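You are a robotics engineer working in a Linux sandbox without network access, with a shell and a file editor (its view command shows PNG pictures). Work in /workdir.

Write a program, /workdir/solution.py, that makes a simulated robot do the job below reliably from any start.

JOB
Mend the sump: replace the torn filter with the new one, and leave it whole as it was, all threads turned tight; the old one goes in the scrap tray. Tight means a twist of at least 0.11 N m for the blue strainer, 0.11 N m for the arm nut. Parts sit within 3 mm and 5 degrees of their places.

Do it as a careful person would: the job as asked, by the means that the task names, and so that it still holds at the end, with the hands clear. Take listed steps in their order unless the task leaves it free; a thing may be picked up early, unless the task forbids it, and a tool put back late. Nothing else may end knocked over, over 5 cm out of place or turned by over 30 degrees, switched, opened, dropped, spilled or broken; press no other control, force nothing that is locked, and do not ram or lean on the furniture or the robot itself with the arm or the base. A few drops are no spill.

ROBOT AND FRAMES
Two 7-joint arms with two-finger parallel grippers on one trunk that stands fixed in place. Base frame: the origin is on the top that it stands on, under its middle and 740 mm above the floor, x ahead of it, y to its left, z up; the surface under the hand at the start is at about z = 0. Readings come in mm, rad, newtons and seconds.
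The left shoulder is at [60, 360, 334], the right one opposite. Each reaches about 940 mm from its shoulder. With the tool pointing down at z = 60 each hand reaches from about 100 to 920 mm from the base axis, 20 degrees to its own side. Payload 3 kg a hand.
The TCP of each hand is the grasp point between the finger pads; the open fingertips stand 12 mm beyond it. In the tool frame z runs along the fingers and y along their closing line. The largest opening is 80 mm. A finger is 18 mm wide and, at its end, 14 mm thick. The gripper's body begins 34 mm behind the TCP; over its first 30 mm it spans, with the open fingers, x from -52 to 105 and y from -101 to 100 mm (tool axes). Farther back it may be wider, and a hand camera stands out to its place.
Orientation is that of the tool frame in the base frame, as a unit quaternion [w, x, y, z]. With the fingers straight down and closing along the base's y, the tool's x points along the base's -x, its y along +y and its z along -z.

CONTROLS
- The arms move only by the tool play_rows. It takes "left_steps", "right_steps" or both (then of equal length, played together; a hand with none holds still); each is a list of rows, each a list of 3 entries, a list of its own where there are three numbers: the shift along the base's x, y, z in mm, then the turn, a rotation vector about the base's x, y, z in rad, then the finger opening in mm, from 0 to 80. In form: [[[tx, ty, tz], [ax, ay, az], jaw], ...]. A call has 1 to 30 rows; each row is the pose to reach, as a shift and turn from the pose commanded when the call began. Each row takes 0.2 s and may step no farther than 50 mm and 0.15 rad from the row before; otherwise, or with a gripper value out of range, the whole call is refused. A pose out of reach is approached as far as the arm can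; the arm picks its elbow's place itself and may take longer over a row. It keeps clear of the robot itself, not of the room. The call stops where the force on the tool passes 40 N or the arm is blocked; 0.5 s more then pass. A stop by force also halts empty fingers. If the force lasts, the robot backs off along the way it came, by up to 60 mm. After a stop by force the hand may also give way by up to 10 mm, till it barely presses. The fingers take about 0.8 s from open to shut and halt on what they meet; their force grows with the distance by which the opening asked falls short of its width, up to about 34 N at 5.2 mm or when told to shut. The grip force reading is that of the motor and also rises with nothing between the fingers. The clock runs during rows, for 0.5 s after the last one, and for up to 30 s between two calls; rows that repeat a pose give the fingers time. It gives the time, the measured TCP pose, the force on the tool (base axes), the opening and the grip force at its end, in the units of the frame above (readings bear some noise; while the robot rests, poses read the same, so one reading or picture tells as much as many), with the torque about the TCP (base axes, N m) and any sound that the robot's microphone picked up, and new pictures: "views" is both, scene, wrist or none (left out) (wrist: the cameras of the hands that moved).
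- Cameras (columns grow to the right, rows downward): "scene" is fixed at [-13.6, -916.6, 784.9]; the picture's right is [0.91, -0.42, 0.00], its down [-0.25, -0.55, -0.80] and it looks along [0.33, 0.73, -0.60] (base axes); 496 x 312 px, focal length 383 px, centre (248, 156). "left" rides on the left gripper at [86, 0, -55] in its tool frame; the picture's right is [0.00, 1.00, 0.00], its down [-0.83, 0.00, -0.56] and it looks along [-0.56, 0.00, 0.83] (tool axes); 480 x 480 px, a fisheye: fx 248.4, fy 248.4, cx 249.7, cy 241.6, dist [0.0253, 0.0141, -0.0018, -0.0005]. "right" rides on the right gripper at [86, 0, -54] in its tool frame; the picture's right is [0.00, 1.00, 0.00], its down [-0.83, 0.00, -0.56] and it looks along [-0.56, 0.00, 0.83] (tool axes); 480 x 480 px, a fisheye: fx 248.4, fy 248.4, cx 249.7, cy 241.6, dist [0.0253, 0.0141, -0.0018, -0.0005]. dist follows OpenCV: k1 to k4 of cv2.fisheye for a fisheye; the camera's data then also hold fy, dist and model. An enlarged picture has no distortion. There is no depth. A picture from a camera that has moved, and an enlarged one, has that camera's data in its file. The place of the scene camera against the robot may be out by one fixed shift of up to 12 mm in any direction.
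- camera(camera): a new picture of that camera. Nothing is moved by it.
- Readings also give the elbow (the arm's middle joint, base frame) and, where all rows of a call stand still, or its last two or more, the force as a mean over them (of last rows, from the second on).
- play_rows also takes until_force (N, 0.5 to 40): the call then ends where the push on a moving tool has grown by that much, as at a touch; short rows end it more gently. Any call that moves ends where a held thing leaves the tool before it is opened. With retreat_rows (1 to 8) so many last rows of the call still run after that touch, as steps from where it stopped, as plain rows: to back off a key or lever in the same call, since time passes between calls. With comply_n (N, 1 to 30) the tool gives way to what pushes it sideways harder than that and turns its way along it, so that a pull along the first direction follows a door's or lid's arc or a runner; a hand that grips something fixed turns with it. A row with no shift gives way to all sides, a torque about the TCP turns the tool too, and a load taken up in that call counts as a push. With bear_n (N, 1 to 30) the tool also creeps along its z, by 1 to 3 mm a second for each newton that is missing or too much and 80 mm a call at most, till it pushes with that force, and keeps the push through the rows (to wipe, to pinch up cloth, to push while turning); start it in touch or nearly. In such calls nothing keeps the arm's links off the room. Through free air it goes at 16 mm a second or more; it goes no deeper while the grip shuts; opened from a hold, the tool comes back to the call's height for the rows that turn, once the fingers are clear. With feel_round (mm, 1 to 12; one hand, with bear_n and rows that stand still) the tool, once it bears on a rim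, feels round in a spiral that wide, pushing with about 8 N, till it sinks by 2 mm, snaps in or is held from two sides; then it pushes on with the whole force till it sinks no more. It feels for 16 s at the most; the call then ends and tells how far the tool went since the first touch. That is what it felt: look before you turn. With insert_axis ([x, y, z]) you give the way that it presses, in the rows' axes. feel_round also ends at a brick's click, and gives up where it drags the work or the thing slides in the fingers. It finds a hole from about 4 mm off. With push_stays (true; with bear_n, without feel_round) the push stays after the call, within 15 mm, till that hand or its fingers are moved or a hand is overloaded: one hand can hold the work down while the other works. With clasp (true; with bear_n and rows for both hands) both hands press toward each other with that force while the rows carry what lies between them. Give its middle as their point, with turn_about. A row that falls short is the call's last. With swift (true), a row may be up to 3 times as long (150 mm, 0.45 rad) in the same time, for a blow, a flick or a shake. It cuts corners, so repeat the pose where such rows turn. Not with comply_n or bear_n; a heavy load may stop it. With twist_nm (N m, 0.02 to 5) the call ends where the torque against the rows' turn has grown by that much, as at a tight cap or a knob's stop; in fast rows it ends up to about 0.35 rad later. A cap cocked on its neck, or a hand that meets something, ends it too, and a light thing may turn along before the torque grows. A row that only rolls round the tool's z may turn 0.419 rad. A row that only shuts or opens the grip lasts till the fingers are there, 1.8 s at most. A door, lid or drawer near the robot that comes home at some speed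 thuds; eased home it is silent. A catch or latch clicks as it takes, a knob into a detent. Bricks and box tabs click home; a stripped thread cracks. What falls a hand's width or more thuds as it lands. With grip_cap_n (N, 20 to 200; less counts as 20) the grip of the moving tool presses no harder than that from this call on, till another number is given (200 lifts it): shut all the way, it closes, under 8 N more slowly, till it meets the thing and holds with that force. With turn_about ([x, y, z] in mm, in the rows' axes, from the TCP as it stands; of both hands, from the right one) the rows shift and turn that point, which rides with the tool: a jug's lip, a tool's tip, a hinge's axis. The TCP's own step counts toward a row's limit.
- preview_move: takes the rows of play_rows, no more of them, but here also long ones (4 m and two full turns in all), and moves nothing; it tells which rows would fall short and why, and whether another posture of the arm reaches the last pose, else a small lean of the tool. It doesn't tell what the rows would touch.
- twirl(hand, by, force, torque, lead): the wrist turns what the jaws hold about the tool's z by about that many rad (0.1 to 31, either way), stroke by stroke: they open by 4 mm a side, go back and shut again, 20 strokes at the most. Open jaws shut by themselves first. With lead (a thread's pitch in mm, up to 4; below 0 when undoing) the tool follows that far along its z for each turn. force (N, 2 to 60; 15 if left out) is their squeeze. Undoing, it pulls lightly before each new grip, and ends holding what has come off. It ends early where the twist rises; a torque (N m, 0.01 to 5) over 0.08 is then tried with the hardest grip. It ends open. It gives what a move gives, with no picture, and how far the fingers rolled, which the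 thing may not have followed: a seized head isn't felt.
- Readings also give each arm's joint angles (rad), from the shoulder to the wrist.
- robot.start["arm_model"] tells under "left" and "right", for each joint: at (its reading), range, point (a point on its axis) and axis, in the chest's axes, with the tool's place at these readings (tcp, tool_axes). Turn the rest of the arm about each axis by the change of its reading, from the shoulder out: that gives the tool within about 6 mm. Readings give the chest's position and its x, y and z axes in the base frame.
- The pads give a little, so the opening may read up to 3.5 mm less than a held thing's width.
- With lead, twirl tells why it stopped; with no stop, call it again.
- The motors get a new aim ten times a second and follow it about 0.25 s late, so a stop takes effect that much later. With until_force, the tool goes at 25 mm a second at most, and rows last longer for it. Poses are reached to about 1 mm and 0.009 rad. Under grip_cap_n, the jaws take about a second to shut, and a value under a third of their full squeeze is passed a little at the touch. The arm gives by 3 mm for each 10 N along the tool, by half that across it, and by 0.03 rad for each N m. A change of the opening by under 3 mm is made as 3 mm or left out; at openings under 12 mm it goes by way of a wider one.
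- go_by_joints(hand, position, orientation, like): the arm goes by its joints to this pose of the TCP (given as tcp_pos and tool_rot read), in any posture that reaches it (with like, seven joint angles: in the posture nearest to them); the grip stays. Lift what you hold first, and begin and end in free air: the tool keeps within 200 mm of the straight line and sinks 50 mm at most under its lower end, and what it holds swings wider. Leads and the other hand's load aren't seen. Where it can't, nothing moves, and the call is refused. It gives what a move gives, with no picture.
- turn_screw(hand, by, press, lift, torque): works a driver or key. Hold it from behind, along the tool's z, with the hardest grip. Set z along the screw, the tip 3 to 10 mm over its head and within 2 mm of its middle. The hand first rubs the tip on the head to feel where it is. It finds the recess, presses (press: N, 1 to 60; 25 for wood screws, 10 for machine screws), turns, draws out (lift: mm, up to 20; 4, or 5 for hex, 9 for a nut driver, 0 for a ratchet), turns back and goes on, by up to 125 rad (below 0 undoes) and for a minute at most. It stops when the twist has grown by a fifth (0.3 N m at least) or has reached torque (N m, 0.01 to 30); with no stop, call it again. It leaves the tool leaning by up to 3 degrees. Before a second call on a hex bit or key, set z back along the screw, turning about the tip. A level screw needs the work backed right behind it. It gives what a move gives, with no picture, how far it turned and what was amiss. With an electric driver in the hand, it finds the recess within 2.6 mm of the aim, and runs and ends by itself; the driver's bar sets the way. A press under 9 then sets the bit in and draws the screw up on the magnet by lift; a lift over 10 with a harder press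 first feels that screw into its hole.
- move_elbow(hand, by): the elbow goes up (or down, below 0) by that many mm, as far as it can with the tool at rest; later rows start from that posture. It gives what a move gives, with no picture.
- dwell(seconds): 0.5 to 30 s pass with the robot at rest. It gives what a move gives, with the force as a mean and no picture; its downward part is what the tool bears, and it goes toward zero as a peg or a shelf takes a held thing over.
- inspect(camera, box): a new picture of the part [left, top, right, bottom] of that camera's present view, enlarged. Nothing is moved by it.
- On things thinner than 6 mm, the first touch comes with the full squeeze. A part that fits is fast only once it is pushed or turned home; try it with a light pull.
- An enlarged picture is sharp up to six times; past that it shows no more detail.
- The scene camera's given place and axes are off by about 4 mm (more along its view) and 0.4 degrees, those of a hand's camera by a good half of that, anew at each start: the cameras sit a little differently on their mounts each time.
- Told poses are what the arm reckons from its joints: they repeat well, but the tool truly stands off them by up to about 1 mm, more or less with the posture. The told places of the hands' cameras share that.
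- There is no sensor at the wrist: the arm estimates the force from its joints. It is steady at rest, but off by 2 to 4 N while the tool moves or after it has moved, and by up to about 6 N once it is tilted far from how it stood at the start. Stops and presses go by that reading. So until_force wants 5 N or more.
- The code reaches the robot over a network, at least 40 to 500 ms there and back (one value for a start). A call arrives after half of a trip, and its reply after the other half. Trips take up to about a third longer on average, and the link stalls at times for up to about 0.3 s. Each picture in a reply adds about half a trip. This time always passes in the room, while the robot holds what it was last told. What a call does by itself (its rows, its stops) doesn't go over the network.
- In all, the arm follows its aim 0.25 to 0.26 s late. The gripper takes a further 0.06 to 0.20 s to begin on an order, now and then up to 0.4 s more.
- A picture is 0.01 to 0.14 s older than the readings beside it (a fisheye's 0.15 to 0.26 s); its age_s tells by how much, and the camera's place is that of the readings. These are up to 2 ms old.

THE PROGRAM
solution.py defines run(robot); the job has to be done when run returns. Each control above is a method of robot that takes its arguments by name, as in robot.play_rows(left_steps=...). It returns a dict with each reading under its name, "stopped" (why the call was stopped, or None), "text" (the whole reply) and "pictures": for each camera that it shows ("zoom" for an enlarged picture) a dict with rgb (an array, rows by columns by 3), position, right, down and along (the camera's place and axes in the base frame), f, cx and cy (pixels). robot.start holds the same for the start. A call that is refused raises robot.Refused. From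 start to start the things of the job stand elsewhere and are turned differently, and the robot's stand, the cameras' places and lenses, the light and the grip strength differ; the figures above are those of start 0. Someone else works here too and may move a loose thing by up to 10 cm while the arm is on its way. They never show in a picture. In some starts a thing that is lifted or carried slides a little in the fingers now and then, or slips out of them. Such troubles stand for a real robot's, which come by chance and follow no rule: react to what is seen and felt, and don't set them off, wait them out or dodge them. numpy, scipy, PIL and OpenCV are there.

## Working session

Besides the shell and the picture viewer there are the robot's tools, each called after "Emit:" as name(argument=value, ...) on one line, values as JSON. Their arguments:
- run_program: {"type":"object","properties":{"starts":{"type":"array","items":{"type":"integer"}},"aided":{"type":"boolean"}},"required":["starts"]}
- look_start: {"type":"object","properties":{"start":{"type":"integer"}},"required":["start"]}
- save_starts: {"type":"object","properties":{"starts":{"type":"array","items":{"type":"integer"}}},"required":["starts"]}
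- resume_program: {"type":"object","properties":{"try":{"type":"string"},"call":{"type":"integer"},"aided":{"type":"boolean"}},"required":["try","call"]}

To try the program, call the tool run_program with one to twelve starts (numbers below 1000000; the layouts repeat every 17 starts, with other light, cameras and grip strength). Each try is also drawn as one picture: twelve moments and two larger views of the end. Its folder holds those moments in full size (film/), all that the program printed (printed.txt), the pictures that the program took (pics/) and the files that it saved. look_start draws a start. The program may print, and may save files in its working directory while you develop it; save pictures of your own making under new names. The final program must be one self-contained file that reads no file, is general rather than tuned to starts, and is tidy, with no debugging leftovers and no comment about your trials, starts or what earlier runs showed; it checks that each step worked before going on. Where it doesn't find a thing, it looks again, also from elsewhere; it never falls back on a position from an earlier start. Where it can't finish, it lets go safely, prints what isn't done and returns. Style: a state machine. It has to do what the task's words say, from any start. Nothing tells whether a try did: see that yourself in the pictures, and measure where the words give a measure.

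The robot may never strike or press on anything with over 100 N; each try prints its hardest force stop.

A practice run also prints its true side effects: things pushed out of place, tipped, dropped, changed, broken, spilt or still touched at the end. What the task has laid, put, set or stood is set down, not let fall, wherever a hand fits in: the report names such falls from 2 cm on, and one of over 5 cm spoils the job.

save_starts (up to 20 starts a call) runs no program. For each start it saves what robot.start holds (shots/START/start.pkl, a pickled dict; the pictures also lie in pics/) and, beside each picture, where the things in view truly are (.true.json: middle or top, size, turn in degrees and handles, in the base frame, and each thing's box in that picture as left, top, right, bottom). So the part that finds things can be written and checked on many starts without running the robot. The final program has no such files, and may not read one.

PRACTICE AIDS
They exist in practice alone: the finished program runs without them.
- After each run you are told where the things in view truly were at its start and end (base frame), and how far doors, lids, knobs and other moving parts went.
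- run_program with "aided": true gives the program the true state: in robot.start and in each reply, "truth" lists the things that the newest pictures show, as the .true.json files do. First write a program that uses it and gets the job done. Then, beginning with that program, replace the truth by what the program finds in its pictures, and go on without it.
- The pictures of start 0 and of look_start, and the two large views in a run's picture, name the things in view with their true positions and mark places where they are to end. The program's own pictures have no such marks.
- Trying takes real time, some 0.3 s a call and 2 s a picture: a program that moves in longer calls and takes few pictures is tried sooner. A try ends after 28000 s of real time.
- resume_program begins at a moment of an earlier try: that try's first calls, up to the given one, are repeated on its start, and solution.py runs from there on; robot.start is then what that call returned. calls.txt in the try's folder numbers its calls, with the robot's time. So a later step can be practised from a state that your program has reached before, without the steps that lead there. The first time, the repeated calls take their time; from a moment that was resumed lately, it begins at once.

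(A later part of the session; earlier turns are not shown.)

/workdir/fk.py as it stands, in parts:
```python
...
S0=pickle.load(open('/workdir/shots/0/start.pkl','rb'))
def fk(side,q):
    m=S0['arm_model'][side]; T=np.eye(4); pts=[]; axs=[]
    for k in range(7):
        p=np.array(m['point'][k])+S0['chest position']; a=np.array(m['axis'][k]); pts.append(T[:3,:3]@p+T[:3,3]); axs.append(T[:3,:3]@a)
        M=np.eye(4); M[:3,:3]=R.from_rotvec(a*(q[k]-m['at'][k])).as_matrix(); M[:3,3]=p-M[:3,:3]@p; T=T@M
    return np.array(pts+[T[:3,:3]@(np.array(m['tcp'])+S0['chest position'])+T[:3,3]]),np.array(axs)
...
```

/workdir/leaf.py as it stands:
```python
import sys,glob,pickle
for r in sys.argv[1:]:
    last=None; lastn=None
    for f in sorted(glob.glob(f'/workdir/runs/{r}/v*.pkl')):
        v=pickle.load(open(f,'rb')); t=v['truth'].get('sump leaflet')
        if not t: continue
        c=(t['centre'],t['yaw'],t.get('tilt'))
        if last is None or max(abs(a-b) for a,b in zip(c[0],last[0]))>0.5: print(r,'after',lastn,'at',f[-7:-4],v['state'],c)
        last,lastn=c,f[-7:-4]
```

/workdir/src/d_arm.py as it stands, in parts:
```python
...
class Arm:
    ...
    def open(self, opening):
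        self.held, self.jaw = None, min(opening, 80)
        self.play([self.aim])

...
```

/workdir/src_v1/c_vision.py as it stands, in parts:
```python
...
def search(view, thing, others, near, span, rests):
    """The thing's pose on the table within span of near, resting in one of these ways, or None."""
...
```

```bash
cd /workdir && grep -n "leant" runs/037_start63/log.txt | cut -c1-600; cat src/z_dev.py; cat lg.sh
```

```text
283:[256  444.3]     feel l 11 {'until_force': 7.0} (512.3 -192.4 55.4 y-65.4 l35.2) F [0.2, 0.4, 1.8] Tz -0.11 o 67.5 J [0.6, 0.9, 0.3, 1.9, -0.0, -0.1, -0.4] ['the left forearm leant on something, up to 39 N', 'hardest press of base, trunk or arm so far: 33 N', 'stopped in row 11 (left hand): the arm was blocked; the commanded pose is now the measured one']


# ======================= dev layer (not part of the final program) =======================
import pickle, os, traceback, time, sys, builtins
DEV = dict(n=0, clock=0.0, job=None, state=None, truth=None, log=None, visits=None)
def dlog(*a):
    DEV['log'].write(f"[{DEV['n']:3d} {DEV['clock']:6.1f}] " + ' '.join(str(x) for x in a) + '\n'); DEV['log'].flush()
def dpose(T):
    if T is None: return 'None'
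    return '(%.1f %.1f %.1f y%.1f l%.1f)' % (*T[:3, 3], yaw_of(T), lean_of(T))
def dtool(T): return '(%.1f %.1f %.1f y%.1f l%.1f)' % (*T[:3, 3], yaw_of(T), 180 - lean_of(T)) if T is not None else 'None'
class Proxy:
    def __init__(s, r): s.r = r; s.start = r.start; s.Refused = r.Refused
    def __getattr__(s, name):
        f = getattr(s.r, name)
        def call(**kw):
            DEV['n'] += 1
            try: rep = f(**kw)
            except Exception as e:
                dlog(name, 'REFUSED', e); raise
            DEV['clock'] = rep.get('clock', DEV['clock'])
            if 'truth' in rep and rep.get('pictures'): DEV['truth'] = rep['truth']
            h = 'left' if 'left_steps' in kw or kw.get('hand') == 'left' else 'right'
            extra = [x[:230] for x in rep['text'].split('\n') if not x.startswith(('left_', 'right_', 'clock', 'chest', 'stops so', 'head pan')) and 'joints allow' not in x]
            if h + '_tcp_pos' in rep and name != 'camera':
                q = rep[h + '_tool_rot']; T = pose(rep[h + '_tcp_pos'], Rotation.from_quat([*q[1:], q[0]]).as_rotvec())
                opts = {k: v for k, v in kw.items() if not k.endswith('_steps') and k not in ('position', 'orientation', 'like', 'hand')}
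                dlog('   ', sys._getframe(2 if name == 'play_rows' else 1).f_code.co_name, h[0], len(kw.get(h + '_steps', [])), opts or '', dtool(T), 'F', rep.get(h + '_mean force', rep[h + '_force']), 'Tz', rep[h + '_wrist_torque'][2], 'o', rep[h + '_opening'], 'J', [round(x, 1) for x in rep[h + '_joint angles']], extra or '')
            elif name != 'camera' and 'every row is in reach' not in rep['text']: dlog('   ', name, extra)
            return rep
        return call
def dtruth():
    t = DEV['truth']
    return {x['name']: x for x in (t['things'] if isinstance(t, dict) else t or []) if 'centre' in x}
def dtrue(name):
    t = dtruth().get(name)
    return f"TRUE {t['centre']} y{t['yaw']} t{t.get('tilt')} {t.get('foot_top_z')}" if t else ''
_photo = Arm.photograph
def photograph(self):
    v = _photo(self); job = DEV['job']; f = sys._getframe(1); names = []
    while f and len(names) < 3:
        if f.f_code.co_name not in ('g', 'look'): names.append(f.f_code.co_name)
        f = f.f_back
    pickle.dump(dict(picture=v.picture, tool=v.tool, opening=self.opening, white=self.white, mount=self.mount, side=self.side, truth=dtruth(), state=DEV['state'], who=names[0], callers=names,
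                     poses={k: t.pose for k, t in job.things.items()}, last={k: t.last for k, t in job.things.items()}, undone={k: t.undone for k, t in job.things.items()},
                     seated=[k for k, t in job.things.items() if t.seated], held=self.held and self.held.name, grip=self.grip and self.grip.pose, sump=self.sump),
                open(f"v{DEV['n']:03d}.pkl", 'wb'))
    held = self.held and self.held.name
    dlog('  photo', '<'.join(names), *([held, 'believed', dpose(self.carried()), dtrue(held)] if held else []))
    return v
Arm.photograph = photograph
def dshow(x):
    if isinstance(x, Thing): return x.name + ':' + dpose(x.pose)
    if isinstance(x, Arm): return x.side
    if isinstance(x, Stance): return f'<{x.arm.side} {dtool(x.tool)} {x.cost:.2f}>'
    if isinstance(x, np.ndarray): return dpose(x) if x.shape == (4, 4) else str(np.round(x, 1))
    if isinstance(x, (list, tuple)): return '[' + ', '.join(dshow(y) for y in x) + ']'
    if isinstance(x, float): return '%.2f' % x
    return '.' if isinstance(x, (View, Shape)) else str(x)
def traced(cls, name):
    f = getattr(cls, name)
    def g(self, *a, **k):
        t0 = time.process_time(); r = f(self, *a, **k)
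        names = [x.name for x in a if isinstance(x, Thing)] if name.startswith(('sight', 'find', 'locate', 'confirm', 'examine')) else []
        dlog(' ', name, dshow(a), '->', dshow(r), '%.1fs' % (time.process_time() - t0), *[dtrue(n) for n in names])
        return r
    setattr(cls, name, g)
for _c, _names in ((Job, 'plan sight locate fit_sump fetch set_down insert seen_in_hand line_up unscrew screw_in tighten confirm examine'), (Bench, 'spot')):
    for _n in _names.split():
        if hasattr(_c, _n): traced(_c, _n)
_sih = seen_in_hand
def seen_in_hand(view, arm):
    r = _sih(view, arm); dlog('  seen_in_hand', dshow(r)); return r
DYN = 'pose last fell perched seated undone fitted'.split()
def dsave(job, state, thing):
    d = dict(state=state.name, thing=thing and thing.name, n=DEV['n'], things={k: {a: getattr(t, a) for a in DYN} for k, t in job.things.items()}, bare=np.packbits(job.bench.bare),
             job={k: v for k, v in job.__dict__.items() if k in ('kept_free', 'checked')},
             arms=[{k: (v.name if isinstance(v, Thing) else v.__dict__ if isinstance(v, Grip) else v) for k, v in a.__dict__.items() if k not in ('robot', 'play')} for a in job.arms])
    pickle.dump(d, open(f"state{DEV['n']:03d}.pkl", 'wb'))
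_work = Job.work
def work(self, state, thing):
    DEV['state'] = state.name + ' ' + (thing.name if thing else ''); dsave(self, state, thing); dlog('STATE', DEV['state'])
    return _work(self, state, thing)
Job.work = work
_init, _next, _run = Job.__init__, Job.next_state, run
def init(job, robot):
    _init(job, robot); DEV['job'] = job
    if RESUME:
        d = pickle.load(open(RESUME, 'rb')); DEV['n'] = d['n']; job.__dict__.update(d['job'])
        job.bench.bare = np.unpackbits(d['bare'])[:job.bench.bare.size].reshape(job.bench.bare.shape).astype(bool)
        job.bench.wall = GRID[job.bench.bare.sum(1) > 20, 0, 0].max(initial=0.0)
        for k, x in d['things'].items(): job.things[k].__dict__.update(x)
        for a, x in zip(job.arms, d['arms']):
            a.__dict__.update(x); a.held = job.things.get(a.held); a.grip = a.grip and Grip(**a.grip)
        DEV['first'] = State[d['state']], job.things.get(d['thing'])
    if HOOK: exec(open(HOOK).read(), dict(globals(), job=job, robot=robot))
Job.__init__ = init
Job.next_state = lambda job: DEV.pop('first', None) or _next(job)
def run(robot):
    DEV['log'] = open('log.txt', 'w')
    robot = Proxy(robot)
    if RESUME:
        s0 = pickle.load(open('/workdir/shots/0/start.pkl', 'rb')); robot.start = dict(s0, **{k: v for k, v in robot.start.items() if k != 'pictures'})
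    said = Counter()
    def say(*a):
        dlog('PRINT', *a); said[a] += 1
        if said[a] <= 2: builtins.print(f"@{DEV['n']} {DEV['state']}:", ' '.join(a)[:110])
    globals()['print'] = say
    try: _run(robot)
    except SystemExit: pass
    except Exception:
        dlog(traceback.format_exc()); print('CRASH', traceback.format_exc().strip().split('\n')[-1][:200])
#!/bin/bash
# lg.sh run from to [width]
awk -v a=$2 -v b=$3 '{n=substr($0,2,index($0,"]")-2); split(n,p," "); if ($0 ~ /^\[/) cur=p[1]+0; if (cur>=a && cur<=b) print}' /workdir/runs/$1*/log.txt | sed -e "s/the commanded pose now lies on the row's line, as far along as the tool got//; s/the force on the tool changed by as much as was asked/FORCE/; s/stopped in row/row/; s/ (left hand)//; s/ (right hand)//; s/'until_force'/uf/; s/, /,/g; s/   */ /g" | cut -c1-${4:-190}
```

```bash
cd /workdir && ./lg.sh 037_start63 215 290 230 | cut -c1-260; ls runs/037_start63 | head -80 | tr '\n' ' '; cat fk.py
```

```text
[215 367.0] shut_on r 2 (320.4 -52.4 87.6 y90.2 l0.2) F [-0.66,1.41,1.63] Tz -0.03 o 49.7 J [0.6,0.1,0.3,2.7,-0.1,0.3,-0.6] 
[216 372.0] feel r 22 {uf: 20} (320.5 -52.0 170.0 y90.3 l0.1) F [-0.2,0.4,-1.2] Tz -0.06 o 49.7 J [0.6,-0.1,0.3,2.7,0.1,0.6,-0.8] 
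[216 372.0] fetch [steel screen:None] -> right 0.5s
[216 372.0] spot [steel screen:None,(0.0 0.0 0.0 y-90.0 l0.0),[<right None inf>],[320.8 -52.4 169.5],[[ 510. -170. 0.]]] -> (490.0 -390.0 0.0 y-75.0 l0.0) 0.2s
[218 377.3] follow r 20 (486.8 -390.8 90.7 y14.9 l0.2) F [-1.25,0.98,1.41] Tz 0.14 o 49.7 J [-0.0,0.2,-0.1,2.6,0.0,0.3,-0.4] 
[219 377.3] photo check_grip<set_down<put_aside steel screen believed (489.7 -390.1 73.2 y-75.1 l0.2) TRUE [489.0,-390.0,84.0] y-165.0 t0 [73.0,94.0]
[219 377.3] seen_in_hand [(490.5 -389.5 73.2 y-75.1 l0.2),0.78]
[220 382.4] feel r 28 {uf: 7.0} (487.6 -391.0 17.5 y14.9 l0.3) F [-1.7,1.0,0.8] Tz -0.02 o 49.7 J [-0.0,0.4,-0.0,2.6,0.1,0.1,-0.4] ["row 21: FORCE; "]
[221 383.4] open r 1 (486.7 -390.8 17.5 y14.9 l0.3) F [-1.81,1.1,2.44] Tz 0.01 o 62.6 J [-0.0,0.4,-0.0,2.6,0.1,0.1,-0.4] 
[222 384.8] feel r 3 {uf: 5} (487.0 -390.8 15.3 y14.9 l0.2) F [-0.1,0.0,1.5] Tz 0.0 o 62.6 J [-0.0,0.4,-0.0,2.6,0.1,0.1,-0.4] ["row 3: FORCE; "]
[223 385.8] open r 1 (487.0 -390.8 15.3 y14.9 l0.2) F [-0.12,0.03,1.13] Tz -0.01 o 76.6 J [-0.0,0.4,-0.0,2.6,0.1,0.1,-0.4] 
[224 388.8] feel r 12 {uf: 12} (487.2 -390.6 47.2 y14.9 l0.3) F [-0.2,0.9,-1.8] Tz 0.03 o 76.6 J [-0.0,0.3,-0.0,2.6,0.0,0.2,-0.4] 
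[226 390.2] follow r 3 (487.0 -390.9 85.7 y14.9 l0.2) F [-1.42,1.17,-1.39] Tz -0.16 o 76.6 J [-0.0,0.2,-0.1,2.6,0.0,0.3,-0.4] 
[227 390.2] photo sight<set_down<put_aside
[227 390.2] locate [.,steel screen:(491.1 -389.5 0.0 y-75.2 l0.0),[ 491.3 -389.7 0. ],160,[]] -> True 0.2s TRUE [490.0,-390.0,11.0] y-165.0 t0 [0.0,21.0]
[227 390.2] sight [right,steel screen:(491.1 -389.5 0.0 y-75.2 l0.0)] -> None 0.3s TRUE [490.0,-390.0,11.0] y-165.0 t0 [0.0,21.0]
[227 390.2] set_down [right,(490.0 -390.0 0.0 y-75.0 l0.0)] -> None 0.9s
[227 390.2] STATE SCRAP torn filter
[227 390.2] plan [torn filter:(319.6 -9.5 12.0 y0.1 l0.0),(253.8 -372.2 4.0 y91.3 l0.0),False] -> [<left (319.6 -9.5 64.0 y-89.9 l0.0) 0.01>,<left (253.8 -372.2 54.0 y-120.2 l35.0) 0.07>] 0.1s
[229 393.9] follow r 12 (479.5 -360.1 450.0 y0.1 l0.2) F [-1.72,0.34,-0.47] Tz -0.1 o 76.6 J [0.0,-0.4,-0.0,2.2,-0.0,1.4,-0.0] 
[230 398.1] swing r 0 (-117.6 -740.3 450.0 y-115.2 l0.3) F [-1.3,-0.2,-0.5] Tz -0.05 o 76.6 J [-2.1,-0.4,0.0,2.2,0.0,1.4,-0.0] 
[231 399.9] swing l 0 (480.0 359.6 449.9 y-0.1 l0.2) F [0.6,0.4,-0.7] Tz 0.04 o 59.5 J [-0.0,-0.4,0.0,2.2,-0.0,1.4,0.0] 
[233 405.1] follow l 22 (319.6 -9.8 109.5 y-89.9 l0.3) F [2.12,-0.98,-0.33] Tz -0.1 o 68.2 J [0.6,0.2,0.4,2.6,-0.1,0.4,-0.5] 
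[234 406.3] follow l 2 (320.2 -9.7 89.3 y-89.9 l0.3) F [0.9,-1.0,0.3] Tz -0.11 o 68.2 J [0.6,0.2,0.3,2.6,-0.2,0.4,-0.5] 
[235 408.9] feel l 10 {uf: 7.0} (320.0 -9.4 63.5 y-89.9 l0.1) F [0.8,-0.1,0.0] Tz -0.16 o 68.2 J [0.6,0.3,0.3,2.5,-0.3,0.3,-0.4] 
[236 410.3] shut_on l 2 (320.0 -9.5 63.6 y-89.9 l0.3) F [0.63,-0.07,0.1] Tz -0.16 o 47.6 J [0.6,0.3,0.3,2.5,-0.3,0.3,-0.4] 
[237 415.1] feel l 21 {uf: 20} (319.8 -9.4 142.2 y-89.9 l0.3) F [-0.3,-0.1,-2.2] Tz -0.17 o 47.6 J [0.6,0.1,0.4,2.6,-0.1,0.5,-0.6] 
[237 415.1] spot [torn filter:None,(0.0 0.0 0.0 y-0.0 l0.0),[<left (319.6 -9.5 64.0 y-89.9 l0.0) 0.01>,<left (253.8 -372.2 54.0 y-120.2 l35.0) 0.07>],[319.6 -9.5 142. ]] -> (510.0 -190.0 0.0 y-0.0 l0.0) 1.2s
[239 419.9] follow l 14 (509.9 -189.7 125.0 y-95.6 l0.2) F [1.42,-0.11,-0.67] Tz -0.18 o 47.6 J [0.6,0.8,0.3,1.5,-0.3,0.9,-0.6] 
[240 419.9] photo check_grip<set_down<fetch torn filter believed (509.9 -189.8 73.0 y-95.6 l0.2) TRUE [510.0,-190.0,102.0] y-96.0 t0 [73.0,130.0]
[240 419.9] seen_in_hand [(509.6 -190.9 72.1 y-95.6 l0.2),0.87]
[241 425.5] feel l 28 {uf: 7.0} (510.4 -190.7 51.7 y-95.6 l0.4) F [-0.2,-1.5,-0.2] Tz -0.05 o 47.6 J [0.7,0.9,0.3,1.5,-0.3,0.8,-0.6] ["row 23: FORCE; "]
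[242 426.5] open l 1 (510.4 -190.6 51.6 y-95.6 l0.3) F [-0.15,-1.28,-0.17] Tz -0.05 o 60.5 J [0.7,0.9,0.3,1.5,-0.3,0.8,-0.6] 
[243 427.6] feel l 3 {uf: 5} (509.8 -189.8 47.6 y-95.6 l0.4) F [1.1,-0.9,-0.4] Tz -0.16 o 60.5 J [0.7,0.9,0.3,1.5,-0.3,0.8,-0.6] 
[244 428.6] open l 1 (510.3 -190.2 47.8 y-95.6 l0.2) F [-0.08,-0.01,-1.01] Tz 0.05 o 74.5 J [0.7,0.9,0.3,1.5,-0.3,0.8,-0.6] 
[245 431.6] feel l 12 {uf: 12} (510.5 -189.5 80.0 y-95.6 l0.2) F [0.8,-0.5,-2.5] Tz -0.33 o 74.5 J [0.6,0.8,0.3,1.5,-0.3,0.8,-0.6] 
[247 433.1] follow l 3 (509.6 -190.5 111.7 y-95.6 l0.2) F [0.3,-0.96,-0.09] Tz -0.17 o 74.5 J [0.6,0.8,0.3,1.5,-0.3,0.9,-0.6] 
[248 433.1] photo sight<set_down<fetch
[248 433.1] locate [.,torn filter:(510.8 -190.2 0.0 y49.2 l0.0),[ 510.3 -191.8 0. ],160,[]] -> True 0.5s TRUE [511.0,-191.0,29.0] y-96.0 t0 [0.0,57.0]
[248 433.1] sight [left,torn filter:(510.8 -190.2 0.0 y49.2 l0.0)] -> None 0.5s TRUE [511.0,-191.0,29.0] y-96.0 t0 [0.0,57.0]
[248 433.1] set_down [left,(510.0 -190.0 0.0 y-0.0 l0.0)] -> None 1.1s
[248 433.1] plan [torn filter:(510.8 -190.2 0.0 y49.2 l0.0),(253.8 -372.2 4.0 y91.3 l0.0),False] -> [<left (510.8 -190.2 50.0 y-65.7 l35.0) 0.39>,None] 0.1s
[250 436.4] follow l 9 (510.9 -190.7 159.8 y-65.5 l34.9) F [0.11,-0.1,1.51] Tz -0.04 o 67.5 J [0.5,0.6,0.4,2.0,-0.0,0.0,-0.4] 
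[251 436.4] photo sight<approach<fetch
[251 436.4] locate [.,torn filter:(510.9 -190.9 0.0 y-160.5 l0.0),[ 510.8 -190.2 0. ],160,[]] -> True 0.6s TRUE [511.0,-191.0,29.0] y-96.0 t0 [0.0,57.0]
[251 436.4] sight [left,torn filter:(510.9 -190.9 0.0 y-160.5 l0.0)] -> None 0.7s TRUE [511.0,-191.0,29.0] y-96.0 t0 [0.0,57.0]
[253 439.1] follow l 5 (511.0 -190.9 104.9 y-65.5 l34.9) F [0.17,0.66,2.88] Tz -0.17 o 67.5 J [0.5,0.7,0.3,1.9,-0.0,-0.1,-0.4] 
[254 439.1] photo sight<approach<fetch
[254 439.1] locate [.,torn filter:(510.7 -191.1 0.0 y120.9 l0.0),[ 510.9 -190.9 0. ],160,[]] -> True 0.6s TRUE [511.0,-191.0,29.0] y-96.0 t0 [0.0,57.0]
[254 439.1] sight [left,torn filter:(510.7 -191.1 0.0 y120.9 l0.0)] -> None 0.7s TRUE [511.0,-191.0,29.0] y-96.0 t0 [0.0,57.0]
[255 441.4] follow l 4 (510.9 -191.2 77.2 y-65.5 l34.9) F [0.3,0.9,1.7] Tz -0.27 o 67.5 J [0.6,0.8,0.3,1.9,-0.0,-0.1,-0.4] 
[256 444.3] feel l 11 {uf: 7.0} (512.3 -192.4 55.4 y-65.4 l35.2) F [0.2,0.4,1.8] Tz -0.11 o 67.5 J [0.6,0.9,0.3,1.9,-0.0,-0.1,-0.4] ['the left forearm leant on something,up to 39 N','hardest press of base,trunk or arm so far: 33 N
[256 444.3] PRINT Trouble: the fingers met something on their way down to the torn filter.
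[256 444.3] STATE RECOVER 
[257 445.3] open l 1 (512.3 -192.4 55.4 y-65.4 l35.3) F [0.22,0.42,1.83] Tz -0.09 o 79.4 J [0.6,0.9,0.3,1.9,-0.0,-0.1,-0.4] ['hardest press of base,trunk or arm so far: 33 N']
[258 448.3] feel l 12 {uf: 12} (512.8 -192.3 87.8 y-65.4 l35.3) F [1.2,-1.3,-0.6] Tz -0.34 o 79.4 J [0.6,0.8,0.3,1.9,-0.0,-0.1,-0.4] ['hardest press of base,trunk or arm so far: 33 N']
[258 448.3] STATE FIND torn filter
[260 454.2] follow l 25 (480.8 358.7 449.5 y0.2 l0.5) F [-0.32,-0.21,-0.9] Tz 0.01 o 79.4 J [-0.0,-0.4,0.0,2.2,0.0,1.4,-0.0] ['hardest press of base,trunk or arm so far: 33 N']
[261 455.9] swing l 0 (423.7 570.2 450.2 y29.7 l0.1) F [2.0,-0.2,-0.6] Tz -0.13 o 79.4 J [-0.5,-0.4,0.0,2.2,0.0,1.4,-0.0] ['hardest press of base,trunk or arm so far: 33 N']
[262 460.0] swing r 0 (479.9 -359.3 449.6 y0.1 l0.1) F [-0.9,0.5,0.5] Tz -0.23 o 76.6 J [-0.0,-0.4,0.0,2.2,0.0,1.4,0.0] ['hardest press of base,trunk or arm so far: 33 N']
[264 463.3] follow r 12 (510.3 -190.4 249.7 y65.3 l0.1) F [0.0,0.46,1.44] Tz -0.09 o 76.6 J [0.3,-0.1,0.1,2.4,0.0,0.8,-0.8] ['hardest press of base,trunk or arm so far: 33 N']
[265 463.3] photo examine<find<work
[265 463.3] locate [.,torn filter:(511.9 -190.0 0.0 y29.8 l0.0),[ 510.7 -191.1 0. ],250,[]] -> True 1.1s TRUE [511.0,-191.0,29.0] y-96.0 t0 [0.0,57.0]
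[265 463.3] examine [torn filter:(511.9 -190.0 0.0 y29.8 l0.0),(510.7 -191.1 0.0 y120.9 l0.0)] -> True 1.5s TRUE [511.0,-191.0,29.0] y-96.0 t0 [0.0,57.0]
[265 463.3] STATE SCRAP torn filter
[265 463.3] plan [torn filter:(511.9 -190.0 0.0 y29.8 l0.0),(253.8 -372.2 4.0 y91.3 l0.0),False] -> [<left (511.9 -190.0 50.0 y-65.6 l35.0) 0.38>,None] 0.1s
[267 467.9] follow r 12 (479.8 -360.0 450.1 y0.0 l0.3) F [-0.55,2.33,-1.13] Tz 0.06 o 76.6 J [-0.0,-0.4,0.0,2.2,0.0,1.4,-0.0] ['hardest press of base,trunk or arm so far: 33 N']
[268 472.0] swing r 0 (-117.5 -740.8 449.7 y-115.0 l0.1) F [-2.7,0.6,0.3] Tz 0.03 o 76.6 J [-2.1,-0.4,0.0,2.2,0.0,1.4,-0.0] ['hardest press of base,trunk or arm so far: 33 N']
[269 473.7] swing l 0 (479.9 359.5 449.8 y0.1 l0.0) F [0.7,1.4,-0.5] Tz -0.07 o 79.4 J [-0.0,-0.4,0.0,2.2,0.0,1.4,0.0] ['hardest press of base,trunk or arm so far: 33 N']
[271 479.3] follow l 23 (512.2 -190.2 159.5 y-65.7 l35.1) F [-0.48,-0.3,1.1] Tz -0.08 o 67.5 J [0.5,0.6,0.4,2.0,0.0,0.0,-0.4] ['hardest press of base,trunk or arm so far: 33 N']
[272 479.3] photo sight<approach<fetch
[272 479.3] locate [.,torn filter:(510.7 -191.0 0.0 y-166.6 l0.0),[ 511.9 -190. 0. ],160,[]] -> True 0.6s TRUE [511.0,-191.0,29.0] y-96.0 t0 [0.0,57.0]
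[272 479.3] sight [left,torn filter:(510.7 -191.0 0.0 y-166.6 l0.0)] -> None 0.7s TRUE [511.0,-191.0,29.0] y-96.0 t0 [0.0,57.0]
[274 481.9] follow l 5 (512.1 -190.2 104.8 y-65.7 l35.1) F [0.65,1.08,1.33] Tz -0.42 o 67.5 J [0.6,0.7,0.3,1.9,0.0,-0.1,-0.4] ['hardest press of base,trunk or arm so far: 33 N']
[275 481.9] photo sight<approach<fetch
[275 481.9] locate [.,torn filter:(449.4 -148.8 0.0 y43.3 l0.0),[ 510.7 -191. 0. ],130,[]] -> True 0.1s TRUE [450.0,-149.0,29.0] y-95.0 t0 [0.0,57.0]
[275 481.9] locate [.,torn filter:(449.5 -148.8 0.0 y46.7 l0.0),[ 449.4 -148.8 0. ],160,[]] -> True 0.6s TRUE [450.0,-149.0,29.0] y-95.0 t0 [0.0,57.0]
[275 481.9] sight [left,torn filter:(449.5 -148.8 0.0 y46.7 l0.0)] -> None 0.8s TRUE [450.0,-149.0,29.0] y-95.0 t0 [0.0,57.0]
[275 481.9] plan [torn filter:(449.5 -148.8 0.0 y46.7 l0.0),(253.8 -372.2 4.0 y91.3 l0.0),False] -> [<right (449.5 -148.8 52.0 y43.5 l0.0) 0.02>,<left (253.8 -372.2 54.0 y-120.2 l35.0) 0.07>] 0.2s
[277 489.0] follow l 25 (479.8 360.4 449.9 y0.1 l0.1) F [0.21,-1.2,-0.67] Tz -0.15 o 67.5 J [-0.0,-0.4,0.0,2.2,0.0,1.4,-0.0] ['hardest press of base,trunk or arm so far: 33 N']
[278 490.6] swing l 0 (423.7 571.3 449.8 y29.8 l0.2) F [1.3,-1.6,-0.2] Tz -0.07 o 67.5 J [-0.5,-0.4,0.0,2.2,0.0,1.4,-0.0] ['hardest press of base,trunk or arm so far: 33 N']
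[279 494.8] swing r 0 (480.1 -360.1 449.6 y-0.2 l0.0) F [-1.0,-2.8,-1.4] Tz -0.17 o 76.6 J [-0.0,-0.4,0.0,2.2,0.0,1.4,0.0] ['hardest press of base,trunk or arm so far: 33 N']
[281 498.0] follow r 12 (449.3 -148.2 162.1 y43.2 l0.1) F [-0.47,1.37,0.19] Tz -0.03 o 67.5 J [0.3,-0.0,0.2,2.6,0.0,0.6,-0.3] ['hardest press of base,trunk or arm so far: 33 N']
[282 498.0] photo sight<approach<fetch
[282 498.0] locate [.,torn filter:(450.6 -149.0 0.0 y106.8 l0.0),[ 449.5 -148.8 0. ],160,[]] -> True 1.1s TRUE [450.0,-149.0,29.0] y-95.0 t0 [0.0,57.0]
[282 498.0] sight [right,torn filter:(450.6 -149.0 0.0 y106.8 l0.0)] -> None 1.2s TRUE [450.0,-149.0,29.0] y-95.0 t0 [0.0,57.0]
[284 501.1] follow r 5 (449.0 -148.8 92.2 y43.2 l0.1) F [-1.73,0.77,1.71] Tz -0.07 o 67.5 J [0.3,0.2,0.2,2.6,-0.1,0.4,-0.2] ['hardest press of base,trunk or arm so far: 33 N']
[285 501.1] photo sight<approach<fetch
[285 501.1] locate [.,steel screen:(490.6 -389.7 0.0 y-75.6 l0.0),[ 491.1 -389.5 0. ],130,[]] -> True 0.1s TRUE [490.0,-390.0,11.0] y-165.0 t0 [0.0,21.0]
[285 501.1] locate [.,torn filter:(450.9 -148.7 0.0 y163.9 l0.0),[ 450.6 -149. 0. ],160,[]] -> True 0.8s TRUE [450.0,-149.0,29.0] y-95.0 t0 [0.0,57.0]
[285 501.1] sight [right,torn filter:(450.9 -148.7 0.0 y163.9 l0.0)] -> None 1.0s TRUE [450.0,-149.0,29.0] y-95.0 t0 [0.0,57.0]
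[286 503.2] follow r 2 (450.6 -148.8 76.9 y43.2 l0.3) F [-0.1,0.9,1.9] Tz 0.11 o 67.5 J [0.3,0.2,0.2,2.6,-0.1,0.3,-0.2] ['hardest press of base,trunk or arm so far: 33 N']
[287 505.8] feel r 10 {uf: 7.0} (450.7 -149.0 52.5 y43.2 l0.3) F [0.2,1.9,2.2] Tz -0.04 o 67.5 J [0.3,0.3,0.1,2.6,-0.2,0.3,-0.1] ['hardest press of base,trunk or arm so far: 33 N']
[288 507.2] shut_on r 2 (450.7 -149.2 52.5 y43.6 l0.1) F [0.4,1.16,2.63] Tz -0.07 o 46.2 J [0.3,0.3,0.1,2.6,-0.2,0.3,-0.1] ['hardest press of base,trunk or arm so far: 33 N']
[289 507.2] photo grasp<fetch<scrap torn filter believed (450.6 -149.2 0.5 y43.6 l0.1) TRUE [450.0,-150.0,29.0] y-95.0 t0 [0.0,57.0]
[289 507.2] seen_in_hand [(451.3 -148.8 -0.2 y43.6 l0.1),0.92]
[290 509.5] feel r 7 {uf: 20} (450.9 -149.2 63.9 y43.6 l0.1) F [-0.2,2.1,-1.6] Tz 0.0 o 46.2 J [0.3,0.3,0.2,2.6,-0.2,0.3,-0.2] ['hardest press of base,trunk or arm so far: 33 N']
[290 509.5] spot [torn filter:None,(0.0 0.0 0.0 y-0.0 l0.0),[<right (450.9 -148.7 52.0 y43.5 l0.0) 0.02>,<left (253.8 -372.2 54.0 y-120.2 l35.0) 0.07>],[ 450.9 -148.7 64. ]] -> (530.0 -210.0 0.0 y-0.0 l0.0) 0.3s
calls.txt film film.png log.txt pics printed.txt solution.py state000.pkl state037.pkl state141.pkl state162.pkl state206.pkl state227.pkl state256.pkl state258.pkl state265.pkl state330.pkl state384.pkl state410.pkl state461.pkl state487.pkl state584.pkl v006.pkl v009.pkl v012.pkl v015.pkl v018.pkl v025.pkl v028.pkl v031.pkl v034.pkl v037.pkl v133.pkl v141.pkl v154.pkl v162.pkl v198.pkl v206.pkl v219.pkl v227.pkl v240.pkl v248.pkl v251.pkl v254.pkl v265.pkl v272.pkl v275.pkl v282.pkl v285.pkl v289.pkl v293.pkl v301.pkl v308.pkl v311.pkl v315.pkl v319.pkl v322.pkl v330.pkl v337.pkl v340.pkl v344.pkl v348.pkl v356.pkl v363.pkl v366.pkl v372.pkl v376.pkl v384.pkl v391.pkl v394.pkl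 v398.pkl v402.pkl v410.pkl v417.pkl v420.pkl v424.pkl v428.pkl v461.pkl v468.pkl v471.pkl import pickle,numpy as np,re,sys
from scipy.spatial.transform import Rotation as R
S0=pickle.load(open('/workdir/shots/0/start.pkl','rb'))
def fk(side,q):
    m=S0['arm_model'][side]; T=np.eye(4); pts=[]; axs=[]
    for k in range(7):
        p=np.array(m['point'][k])+S0['chest position']; a=np.array(m['axis'][k]); pts.append(T[:3,:3]@p+T[:3,3]); axs.append(T[:3,:3]@a)
        M=np.eye(4); M[:3,:3]=R.from_rotvec(a*(q[k]-m['at'][k])).as_matrix(); M[:3,3]=p-M[:3,:3]@p; T=T@M
    return np.array(pts+[T[:3,:3]@(np.array(m['tcp'])+S0['chest position'])+T[:3,3]]),np.array(axs)
if __name__=='__main__':
    for run,n in (('036_start62',256),('036_start62',258),('036_start11',280),('036_start11',281),('036_start11',282),('027_start45',259),('036_start62',251)):
        l=[x for x in open(f'/workdir/runs/{run}/log.txt') if x.startswith('[%3d'%n) and ' J [' in x][0]
        q=eval(re.search(r'J (\[.*?\])',l)[1]); P,A=fk('left',q)
        print(run,n,'elbow',P[3].round(),'wrist',P[4].round(),'flange',P[6].round(),'tcp',P[7].round(),'ax5',A[5].round(1))
```

View /workdir/runs/037_start63/film.png

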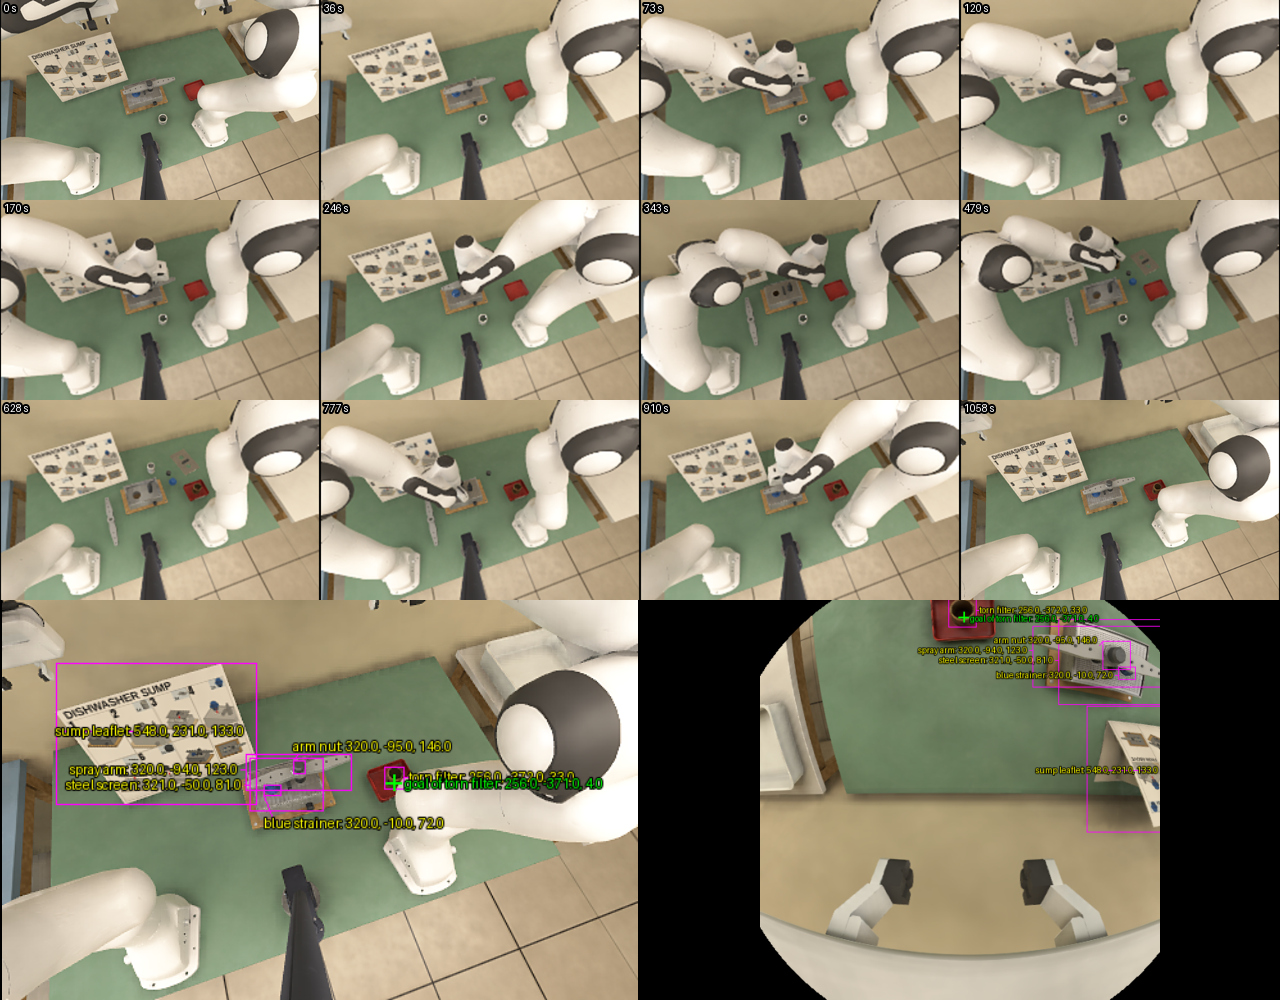

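```bash
cd /workdir && cat > t1.py <<'E'
from fk import *
m=S0['arm_model']['left']
print(m['at'],m['range']); print(np.round(m['point'])); print(np.round(m['axis'],2))
for run,n in (('037_start63',256),('037_start63',255),('037_start63',241),('037_start63',235)):
    l=[x for x in open(f'/workdir/runs/{run}/log.txt') if x.startswith('[%3d'%n) and ' J [' in x][0]
    q=eval(re.search(r'J (\[.*?\])',l)[1]); P,A=fk('left',q)
    print(run,n,q,'elbow',P[3].round(),'wrist',P[4].round(),P[5].round(),'flange',P[6].round(),'tcp',P[7].round(),'ax4',A[4].round(2),'ax5',A[5].round(1))
E
python3 t1.py; sed -n 250,258p runs/037_start63/calls.txt | cut -c1-250; python3 leaf.py 037_start63; grep -h "leant" runs/0[23]*/log.txt | grep -o "the [a-z]* [a-z ]* leant on something, up to [0-9]* N" | sort | uniq -c | sort -rn | head -20; grep -l leant runs/*/log.txt
```

```text
[0.45832, 0.18239, 0.21188, 1.60169, -0.03875, 1.36223, 0.67509] [[-2.86234, 2.86234], [-1.72788, 1.72788], [-2.86234, 2.86234], [0.10472, 3.03687], [-2.86234, 2.86234], [-0.57596, 3.12414], [-3.64774, 2.07694]]
[[ 60. 360.   0.]
 [ 60. 360.   0.]
 [111. 335. 311.]
 [175. 284. 296.]
 [484.  41. 297.]
 [484.  41. 297.]
 [552. -14. 190.]]
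[[ 0.    0.   -1.  ]
 [ 0.44  0.9   0.  ]
 [-0.16  0.08 -0.98]
 [ 0.62  0.79 -0.04]
 [-0.76  0.61  0.21]
 [ 0.62  0.78 -0.  ]
 [ 0.   -0.    1.  ]]
037_start63 256 [0.6, 0.9, 0.3, 1.9, -0.0, -0.1, -0.4] elbow [291. 172. 469.] wrist [387. -33. 148.] [387. -33. 148.] flange [ 467. -132.   94.] tcp [ 484. -179.    7.] ax4 [-0.1   0.41  0.91] ax5 [ 0.7  0.7 -0.2]
037_start63 255 [0.6, 0.8, 0.3, 1.9, -0.0, -0.1, -0.4] elbow [279. 181. 498.] wrist [401. -42. 198.] [401. -42. 198.] flange [ 485. -144.  156.] tcp [ 508. -195.   74.] ax4 [-0.17  0.46  0.87] ax5 [ 0.7  0.7 -0.2]
037_start63 241 [0.7, 0.9, 0.3, 1.5, -0.3, 0.8, -0.6] elbow [271. 150. 469.] wrist [ 436. -135.  255.] [ 436. -135.  255.] flange [ 473. -214.  147.] tcp [ 471. -214.   47.] ax4 [-0.31  0.64  0.7 ] ax5 [ 0.9  0.4 -0. ]
037_start63 235 [0.6, 0.3, 0.3, 2.5, -0.3, 0.3, -0.4] elbow [186. 245. 613.] wrist [296.  63. 283.] [296.  63. 283.] flange [335. -23. 181.] tcp [339. -29.  82.] ax4 [-0.16  0.32  0.93] ax5 [0.9 0.4 0. ]
250 436.4 s play_rows
251 436.5 s camera
252 437.5 s preview_move
253 439.1 s play_rows
254 439.2 s camera
255 441.4 s play_rows
256 444.3 s play_rows
257 445.3 s play_rows
258 448.3 s play_rows
037_start63 after None at 009 SURVEY  ([548.0, 231.0, 133.0], -86.0, 0)
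      1 the left wrist leant on something, up to 7 N
      1 the left wrist leant on something, up to 38 N
      1 the left wrist leant on something, up to 26 N
      1 the left forearm leant on something, up to 39 N
      1 the left forearm leant on something, up to 18 N
runs/027_start45/log.txt
runs/036_start11/log.txt
runs/036_start62/log.txt
runs/037_start63/log.txt
```

```bash
cd /workdir && ls runs/037_start63/film; ./lg.sh 037_start63 296 332 200 | sed 's/ J \[[^]]*\]//' | sed "s/\['hardest.*//" | grep -v "photo\|locate\|sight\|seen_in"
```

```text
00_0s.png
01_36s.png
02_73s.png
03_120s.png
04_170s.png
05_246s.png
06_343s.png
07_479s.png
08_628s.png
09_777s.png
10_910s.png
11_1058s.png
[296 519.8] feel r 3 {uf: 5} (530.8 -210.0 48.2 y62.5 l0.1) F [0.5,2.6,2.9] Tz -0.05 o 59.1 
[297 521.0] open r 1 (530.7 -210.1 48.1 y62.5 l0.1) F [0.44,2.55,2.82] Tz -0.05 o 73.1 
[298 524.0] feel r 12 {uf: 12} (530.2 -209.6 80.7 y62.7 l0.2) F [-1.7,0.5,-2.2] Tz -0.21 o 73.1 
[300 525.4] follow r 3 (530.2 -209.7 111.5 y62.7 l0.2) F [-0.75,1.14,0.48] Tz 0.01 o 73.1 
[301 525.4] set_down [right,(530.0 -210.0 0.0 y-0.0 l0.0)] -> None 1.6s
[301 525.4] plan [torn filter:(530.6 -210.5 0.0 y137.5 l0.0),(253.8 -372.2 4.0 y91.3 l0.0),False] -> [<left (530.6 -210.5 50.0 y-65.5 l35.0) 0.38>,None] 0.1s
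[303 529.9] follow r 12 (479.8 -359.7 449.4 y-0.0 l0.1) F [-0.29,1.32,-1.8] Tz -0.1 o 73.1 
[304 533.9] swing r 0 (-117.9 -740.2 450.3 y-115.1 l0.2) F [0.0,1.1,0.8] Tz -0.13 o 73.1 
[305 535.7] swing l 0 (480.3 359.9 449.5 y-0.2 l0.2) F [1.0,0.6,-0.6] Tz -0.19 o 67.5 
[307 541.3] follow l 23 (530.8 -211.0 159.9 y-65.4 l35.0) F [-1.05,0.48,1.09] Tz -0.12 o 67.5 
[310 544.3] follow l 5 (530.3 -210.5 104.5 y-65.4 l35.0) F [0.06,1.51,1.7] Tz -0.26 o 67.5 
[312 546.9] follow l 4 (530.3 -210.7 77.1 y-65.4 l35.0) F [0.0,0.0,2.7] Tz -0.2 o 67.5 
[313 549.7] feel l 11 {uf: 7.0} (530.2 -211.1 50.1 y-65.4 l35.0) F [0.4,-0.1,2.3] Tz -0.2 o 67.5 
[314 551.6] shut_on l 2 (530.1 -211.2 50.1 y-65.4 l35.0) F [0.08,-0.58,2.05] Tz -0.17 o 46.9 
[316 553.9] feel l 7 {uf: 20} (530.6 -211.3 62.0 y-65.5 l35.0) F [-0.3,1.8,-0.2] Tz -0.24 o 46.9 
[316 553.9] fetch [torn filter:None,(253.8 -372.2 4.0 y91.3 l0.0)] -> left 10.3s
[318 557.8] follow l 15 (253.8 -371.6 163.6 y-120.0 l35.2) F [-1.25,-0.04,0.55] Tz -0.14 o 46.9 
[321 559.7] follow l 3 (255.1 -371.8 122.9 y-120.1 l35.0) F [-0.28,-0.75,0.57] Tz 0.06 o 46.9 
[323 564.6] feel l 27 {uf: 7.0} (255.3 -372.6 54.2 y-120.1 l35.0) F [-1.4,-1.7,4.0] Tz 0.02 o 46.9 
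[324 565.6] open l 1 (255.3 -372.6 54.1 y-120.1 l35.0) F [-1.52,-1.85,3.42] Tz 0.03 o 59.8 
[325 566.8] feel l 3 {uf: 5} (255.5 -372.3 50.1 y-120.1 l35.0) F [-0.2,-2.3,2.4] Tz -0.13 o 59.8 
[326 567.8] open l 1 (255.5 -372.3 50.1 y-120.1 l35.0) F [-0.11,-2.18,2.35] Tz -0.13 o 73.8 
[327 570.8] feel l 12 {uf: 12} (255.4 -371.9 82.1 y-120.1 l35.0) F [-0.4,0.0,-1.1] Tz -0.18 o 73.8 
[329 572.6] follow l 5 (255.0 -372.1 113.6 y-120.1 l35.0) F [-1.88,-1.57,0.56] Tz -0.03 o 73.8 
[330 572.6] set_down [left,(254.8 -372.4 4.0 y91.9 l0.0)] -> None 1.8s
[330 572.6] STATE PUT_IN filter
[330 572.6] plan [filter:(136.4 -112.0 0.0 y51.7 l0.0),(319.6 -9.5 12.0 y0.1 l0.0),True] -> [<right (136.4 -112.0 50.0 y27.9 l35.0) 0.41>,<left (319.6 -9.5 64.0 y-89.9 l0.0) 0.01>] 0.1s
[332 579.6] follow l 23 (480.0 360.5 449.7 y-0.2 l0.1) F [0.63,-0.62,-0.41] Tz -0.16 o 73.8 
```

```bash
cd /workdir && cat off.py | head -70; echo ------; cat cmp_plan.py
```

```text
"""Offline job: load a state file into a Job with a dummy robot."""
import pickle,glob,sys,time
for f in sorted(glob.glob('/workdir/src/[a-y]_*.py')): exec(compile(open(f).read(),f,'exec'))
class Dummy:
    Refused=KeyError
    start=pickle.load(open('/workdir/shots/0/start.pkl','rb'))
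def job_from(path):
    job=Job(Dummy()); d=pickle.load(open(path,'rb')); job.__dict__.update(d['job'])
    job.bench.bare=np.unpackbits(d['bare'])[:job.bench.bare.size].reshape(job.bench.bare.shape).astype(bool)
    for k,x in d['things'].items(): job.things[k].__dict__.update(x)
    for a,x in zip(job.arms,d['arms']):
        a.__dict__.update(x); a.held=job.things.get(a.held); a.grip=a.grip and Grip(**a.grip)
    return job
def plan_image(job,marks=()):
    h=job.bench.heights(); im=cv2.applyColorMap(np.clip(h*0.85,0,255).astype(np.uint8),cv2.COLORMAP_VIRIDIS)
    im[job.bench.columns]=(0,0,200)
    for pts in marks:
        r,c=cells(pts); im[r,c]=(255,255,255)
    return cv2.resize(im[::-1,::-1][:, 60:-40],None,fx=1.5,fy=1.5,interpolation=cv2.INTER_NEAREST)
------
"""print plan + spot for each saved state, with the solution given on the command line"""
import sys,glob,importlib.util,pickle,numpy as np,builtins
spec=importlib.util.spec_from_file_location('solution',sys.argv[1]); S=importlib.util.module_from_spec(spec); sys.modules['solution']=S; spec.loader.exec_module(S)
from off import *
S.dlog=lambda *a:None
for r in sys.argv[2:]:
  for f in sorted(glob.glob(f'runs/{r}/state*.pkl')):
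    d=pickle.load(open(f,'rb'))
    if d['state'] not in ('TAKE_OFF','SCRAP','PUT_IN','SET_RIGHT'): continue
    j=job_from(f); th=j.things[d['thing']]; j.bench.wall=S.GRID[j.bench.bare.sum(1)>20,0,0].max()
    goal={'SCRAP':S.lifted(j.tray.pose,4),'PUT_IN':j.sump.pose@th.seat}.get(d['state'])
    try:
        take,give=j.plan(th,goal,d['state']=='PUT_IN'); out=S.dshow([take,give])
        if give or goal is None:
            sp=j.bench.spot(th,th.rests[0],[take,give] if give else [S.Stance(take.arm,take.grip)],take.tool[:3,3],() if give else j.kept_free); out+=' '+S.dpose(sp)
    except S.Trouble as e: out=str(e)
    print(r,d['n'],d['state'],d['thing'],out,flush=True)
```

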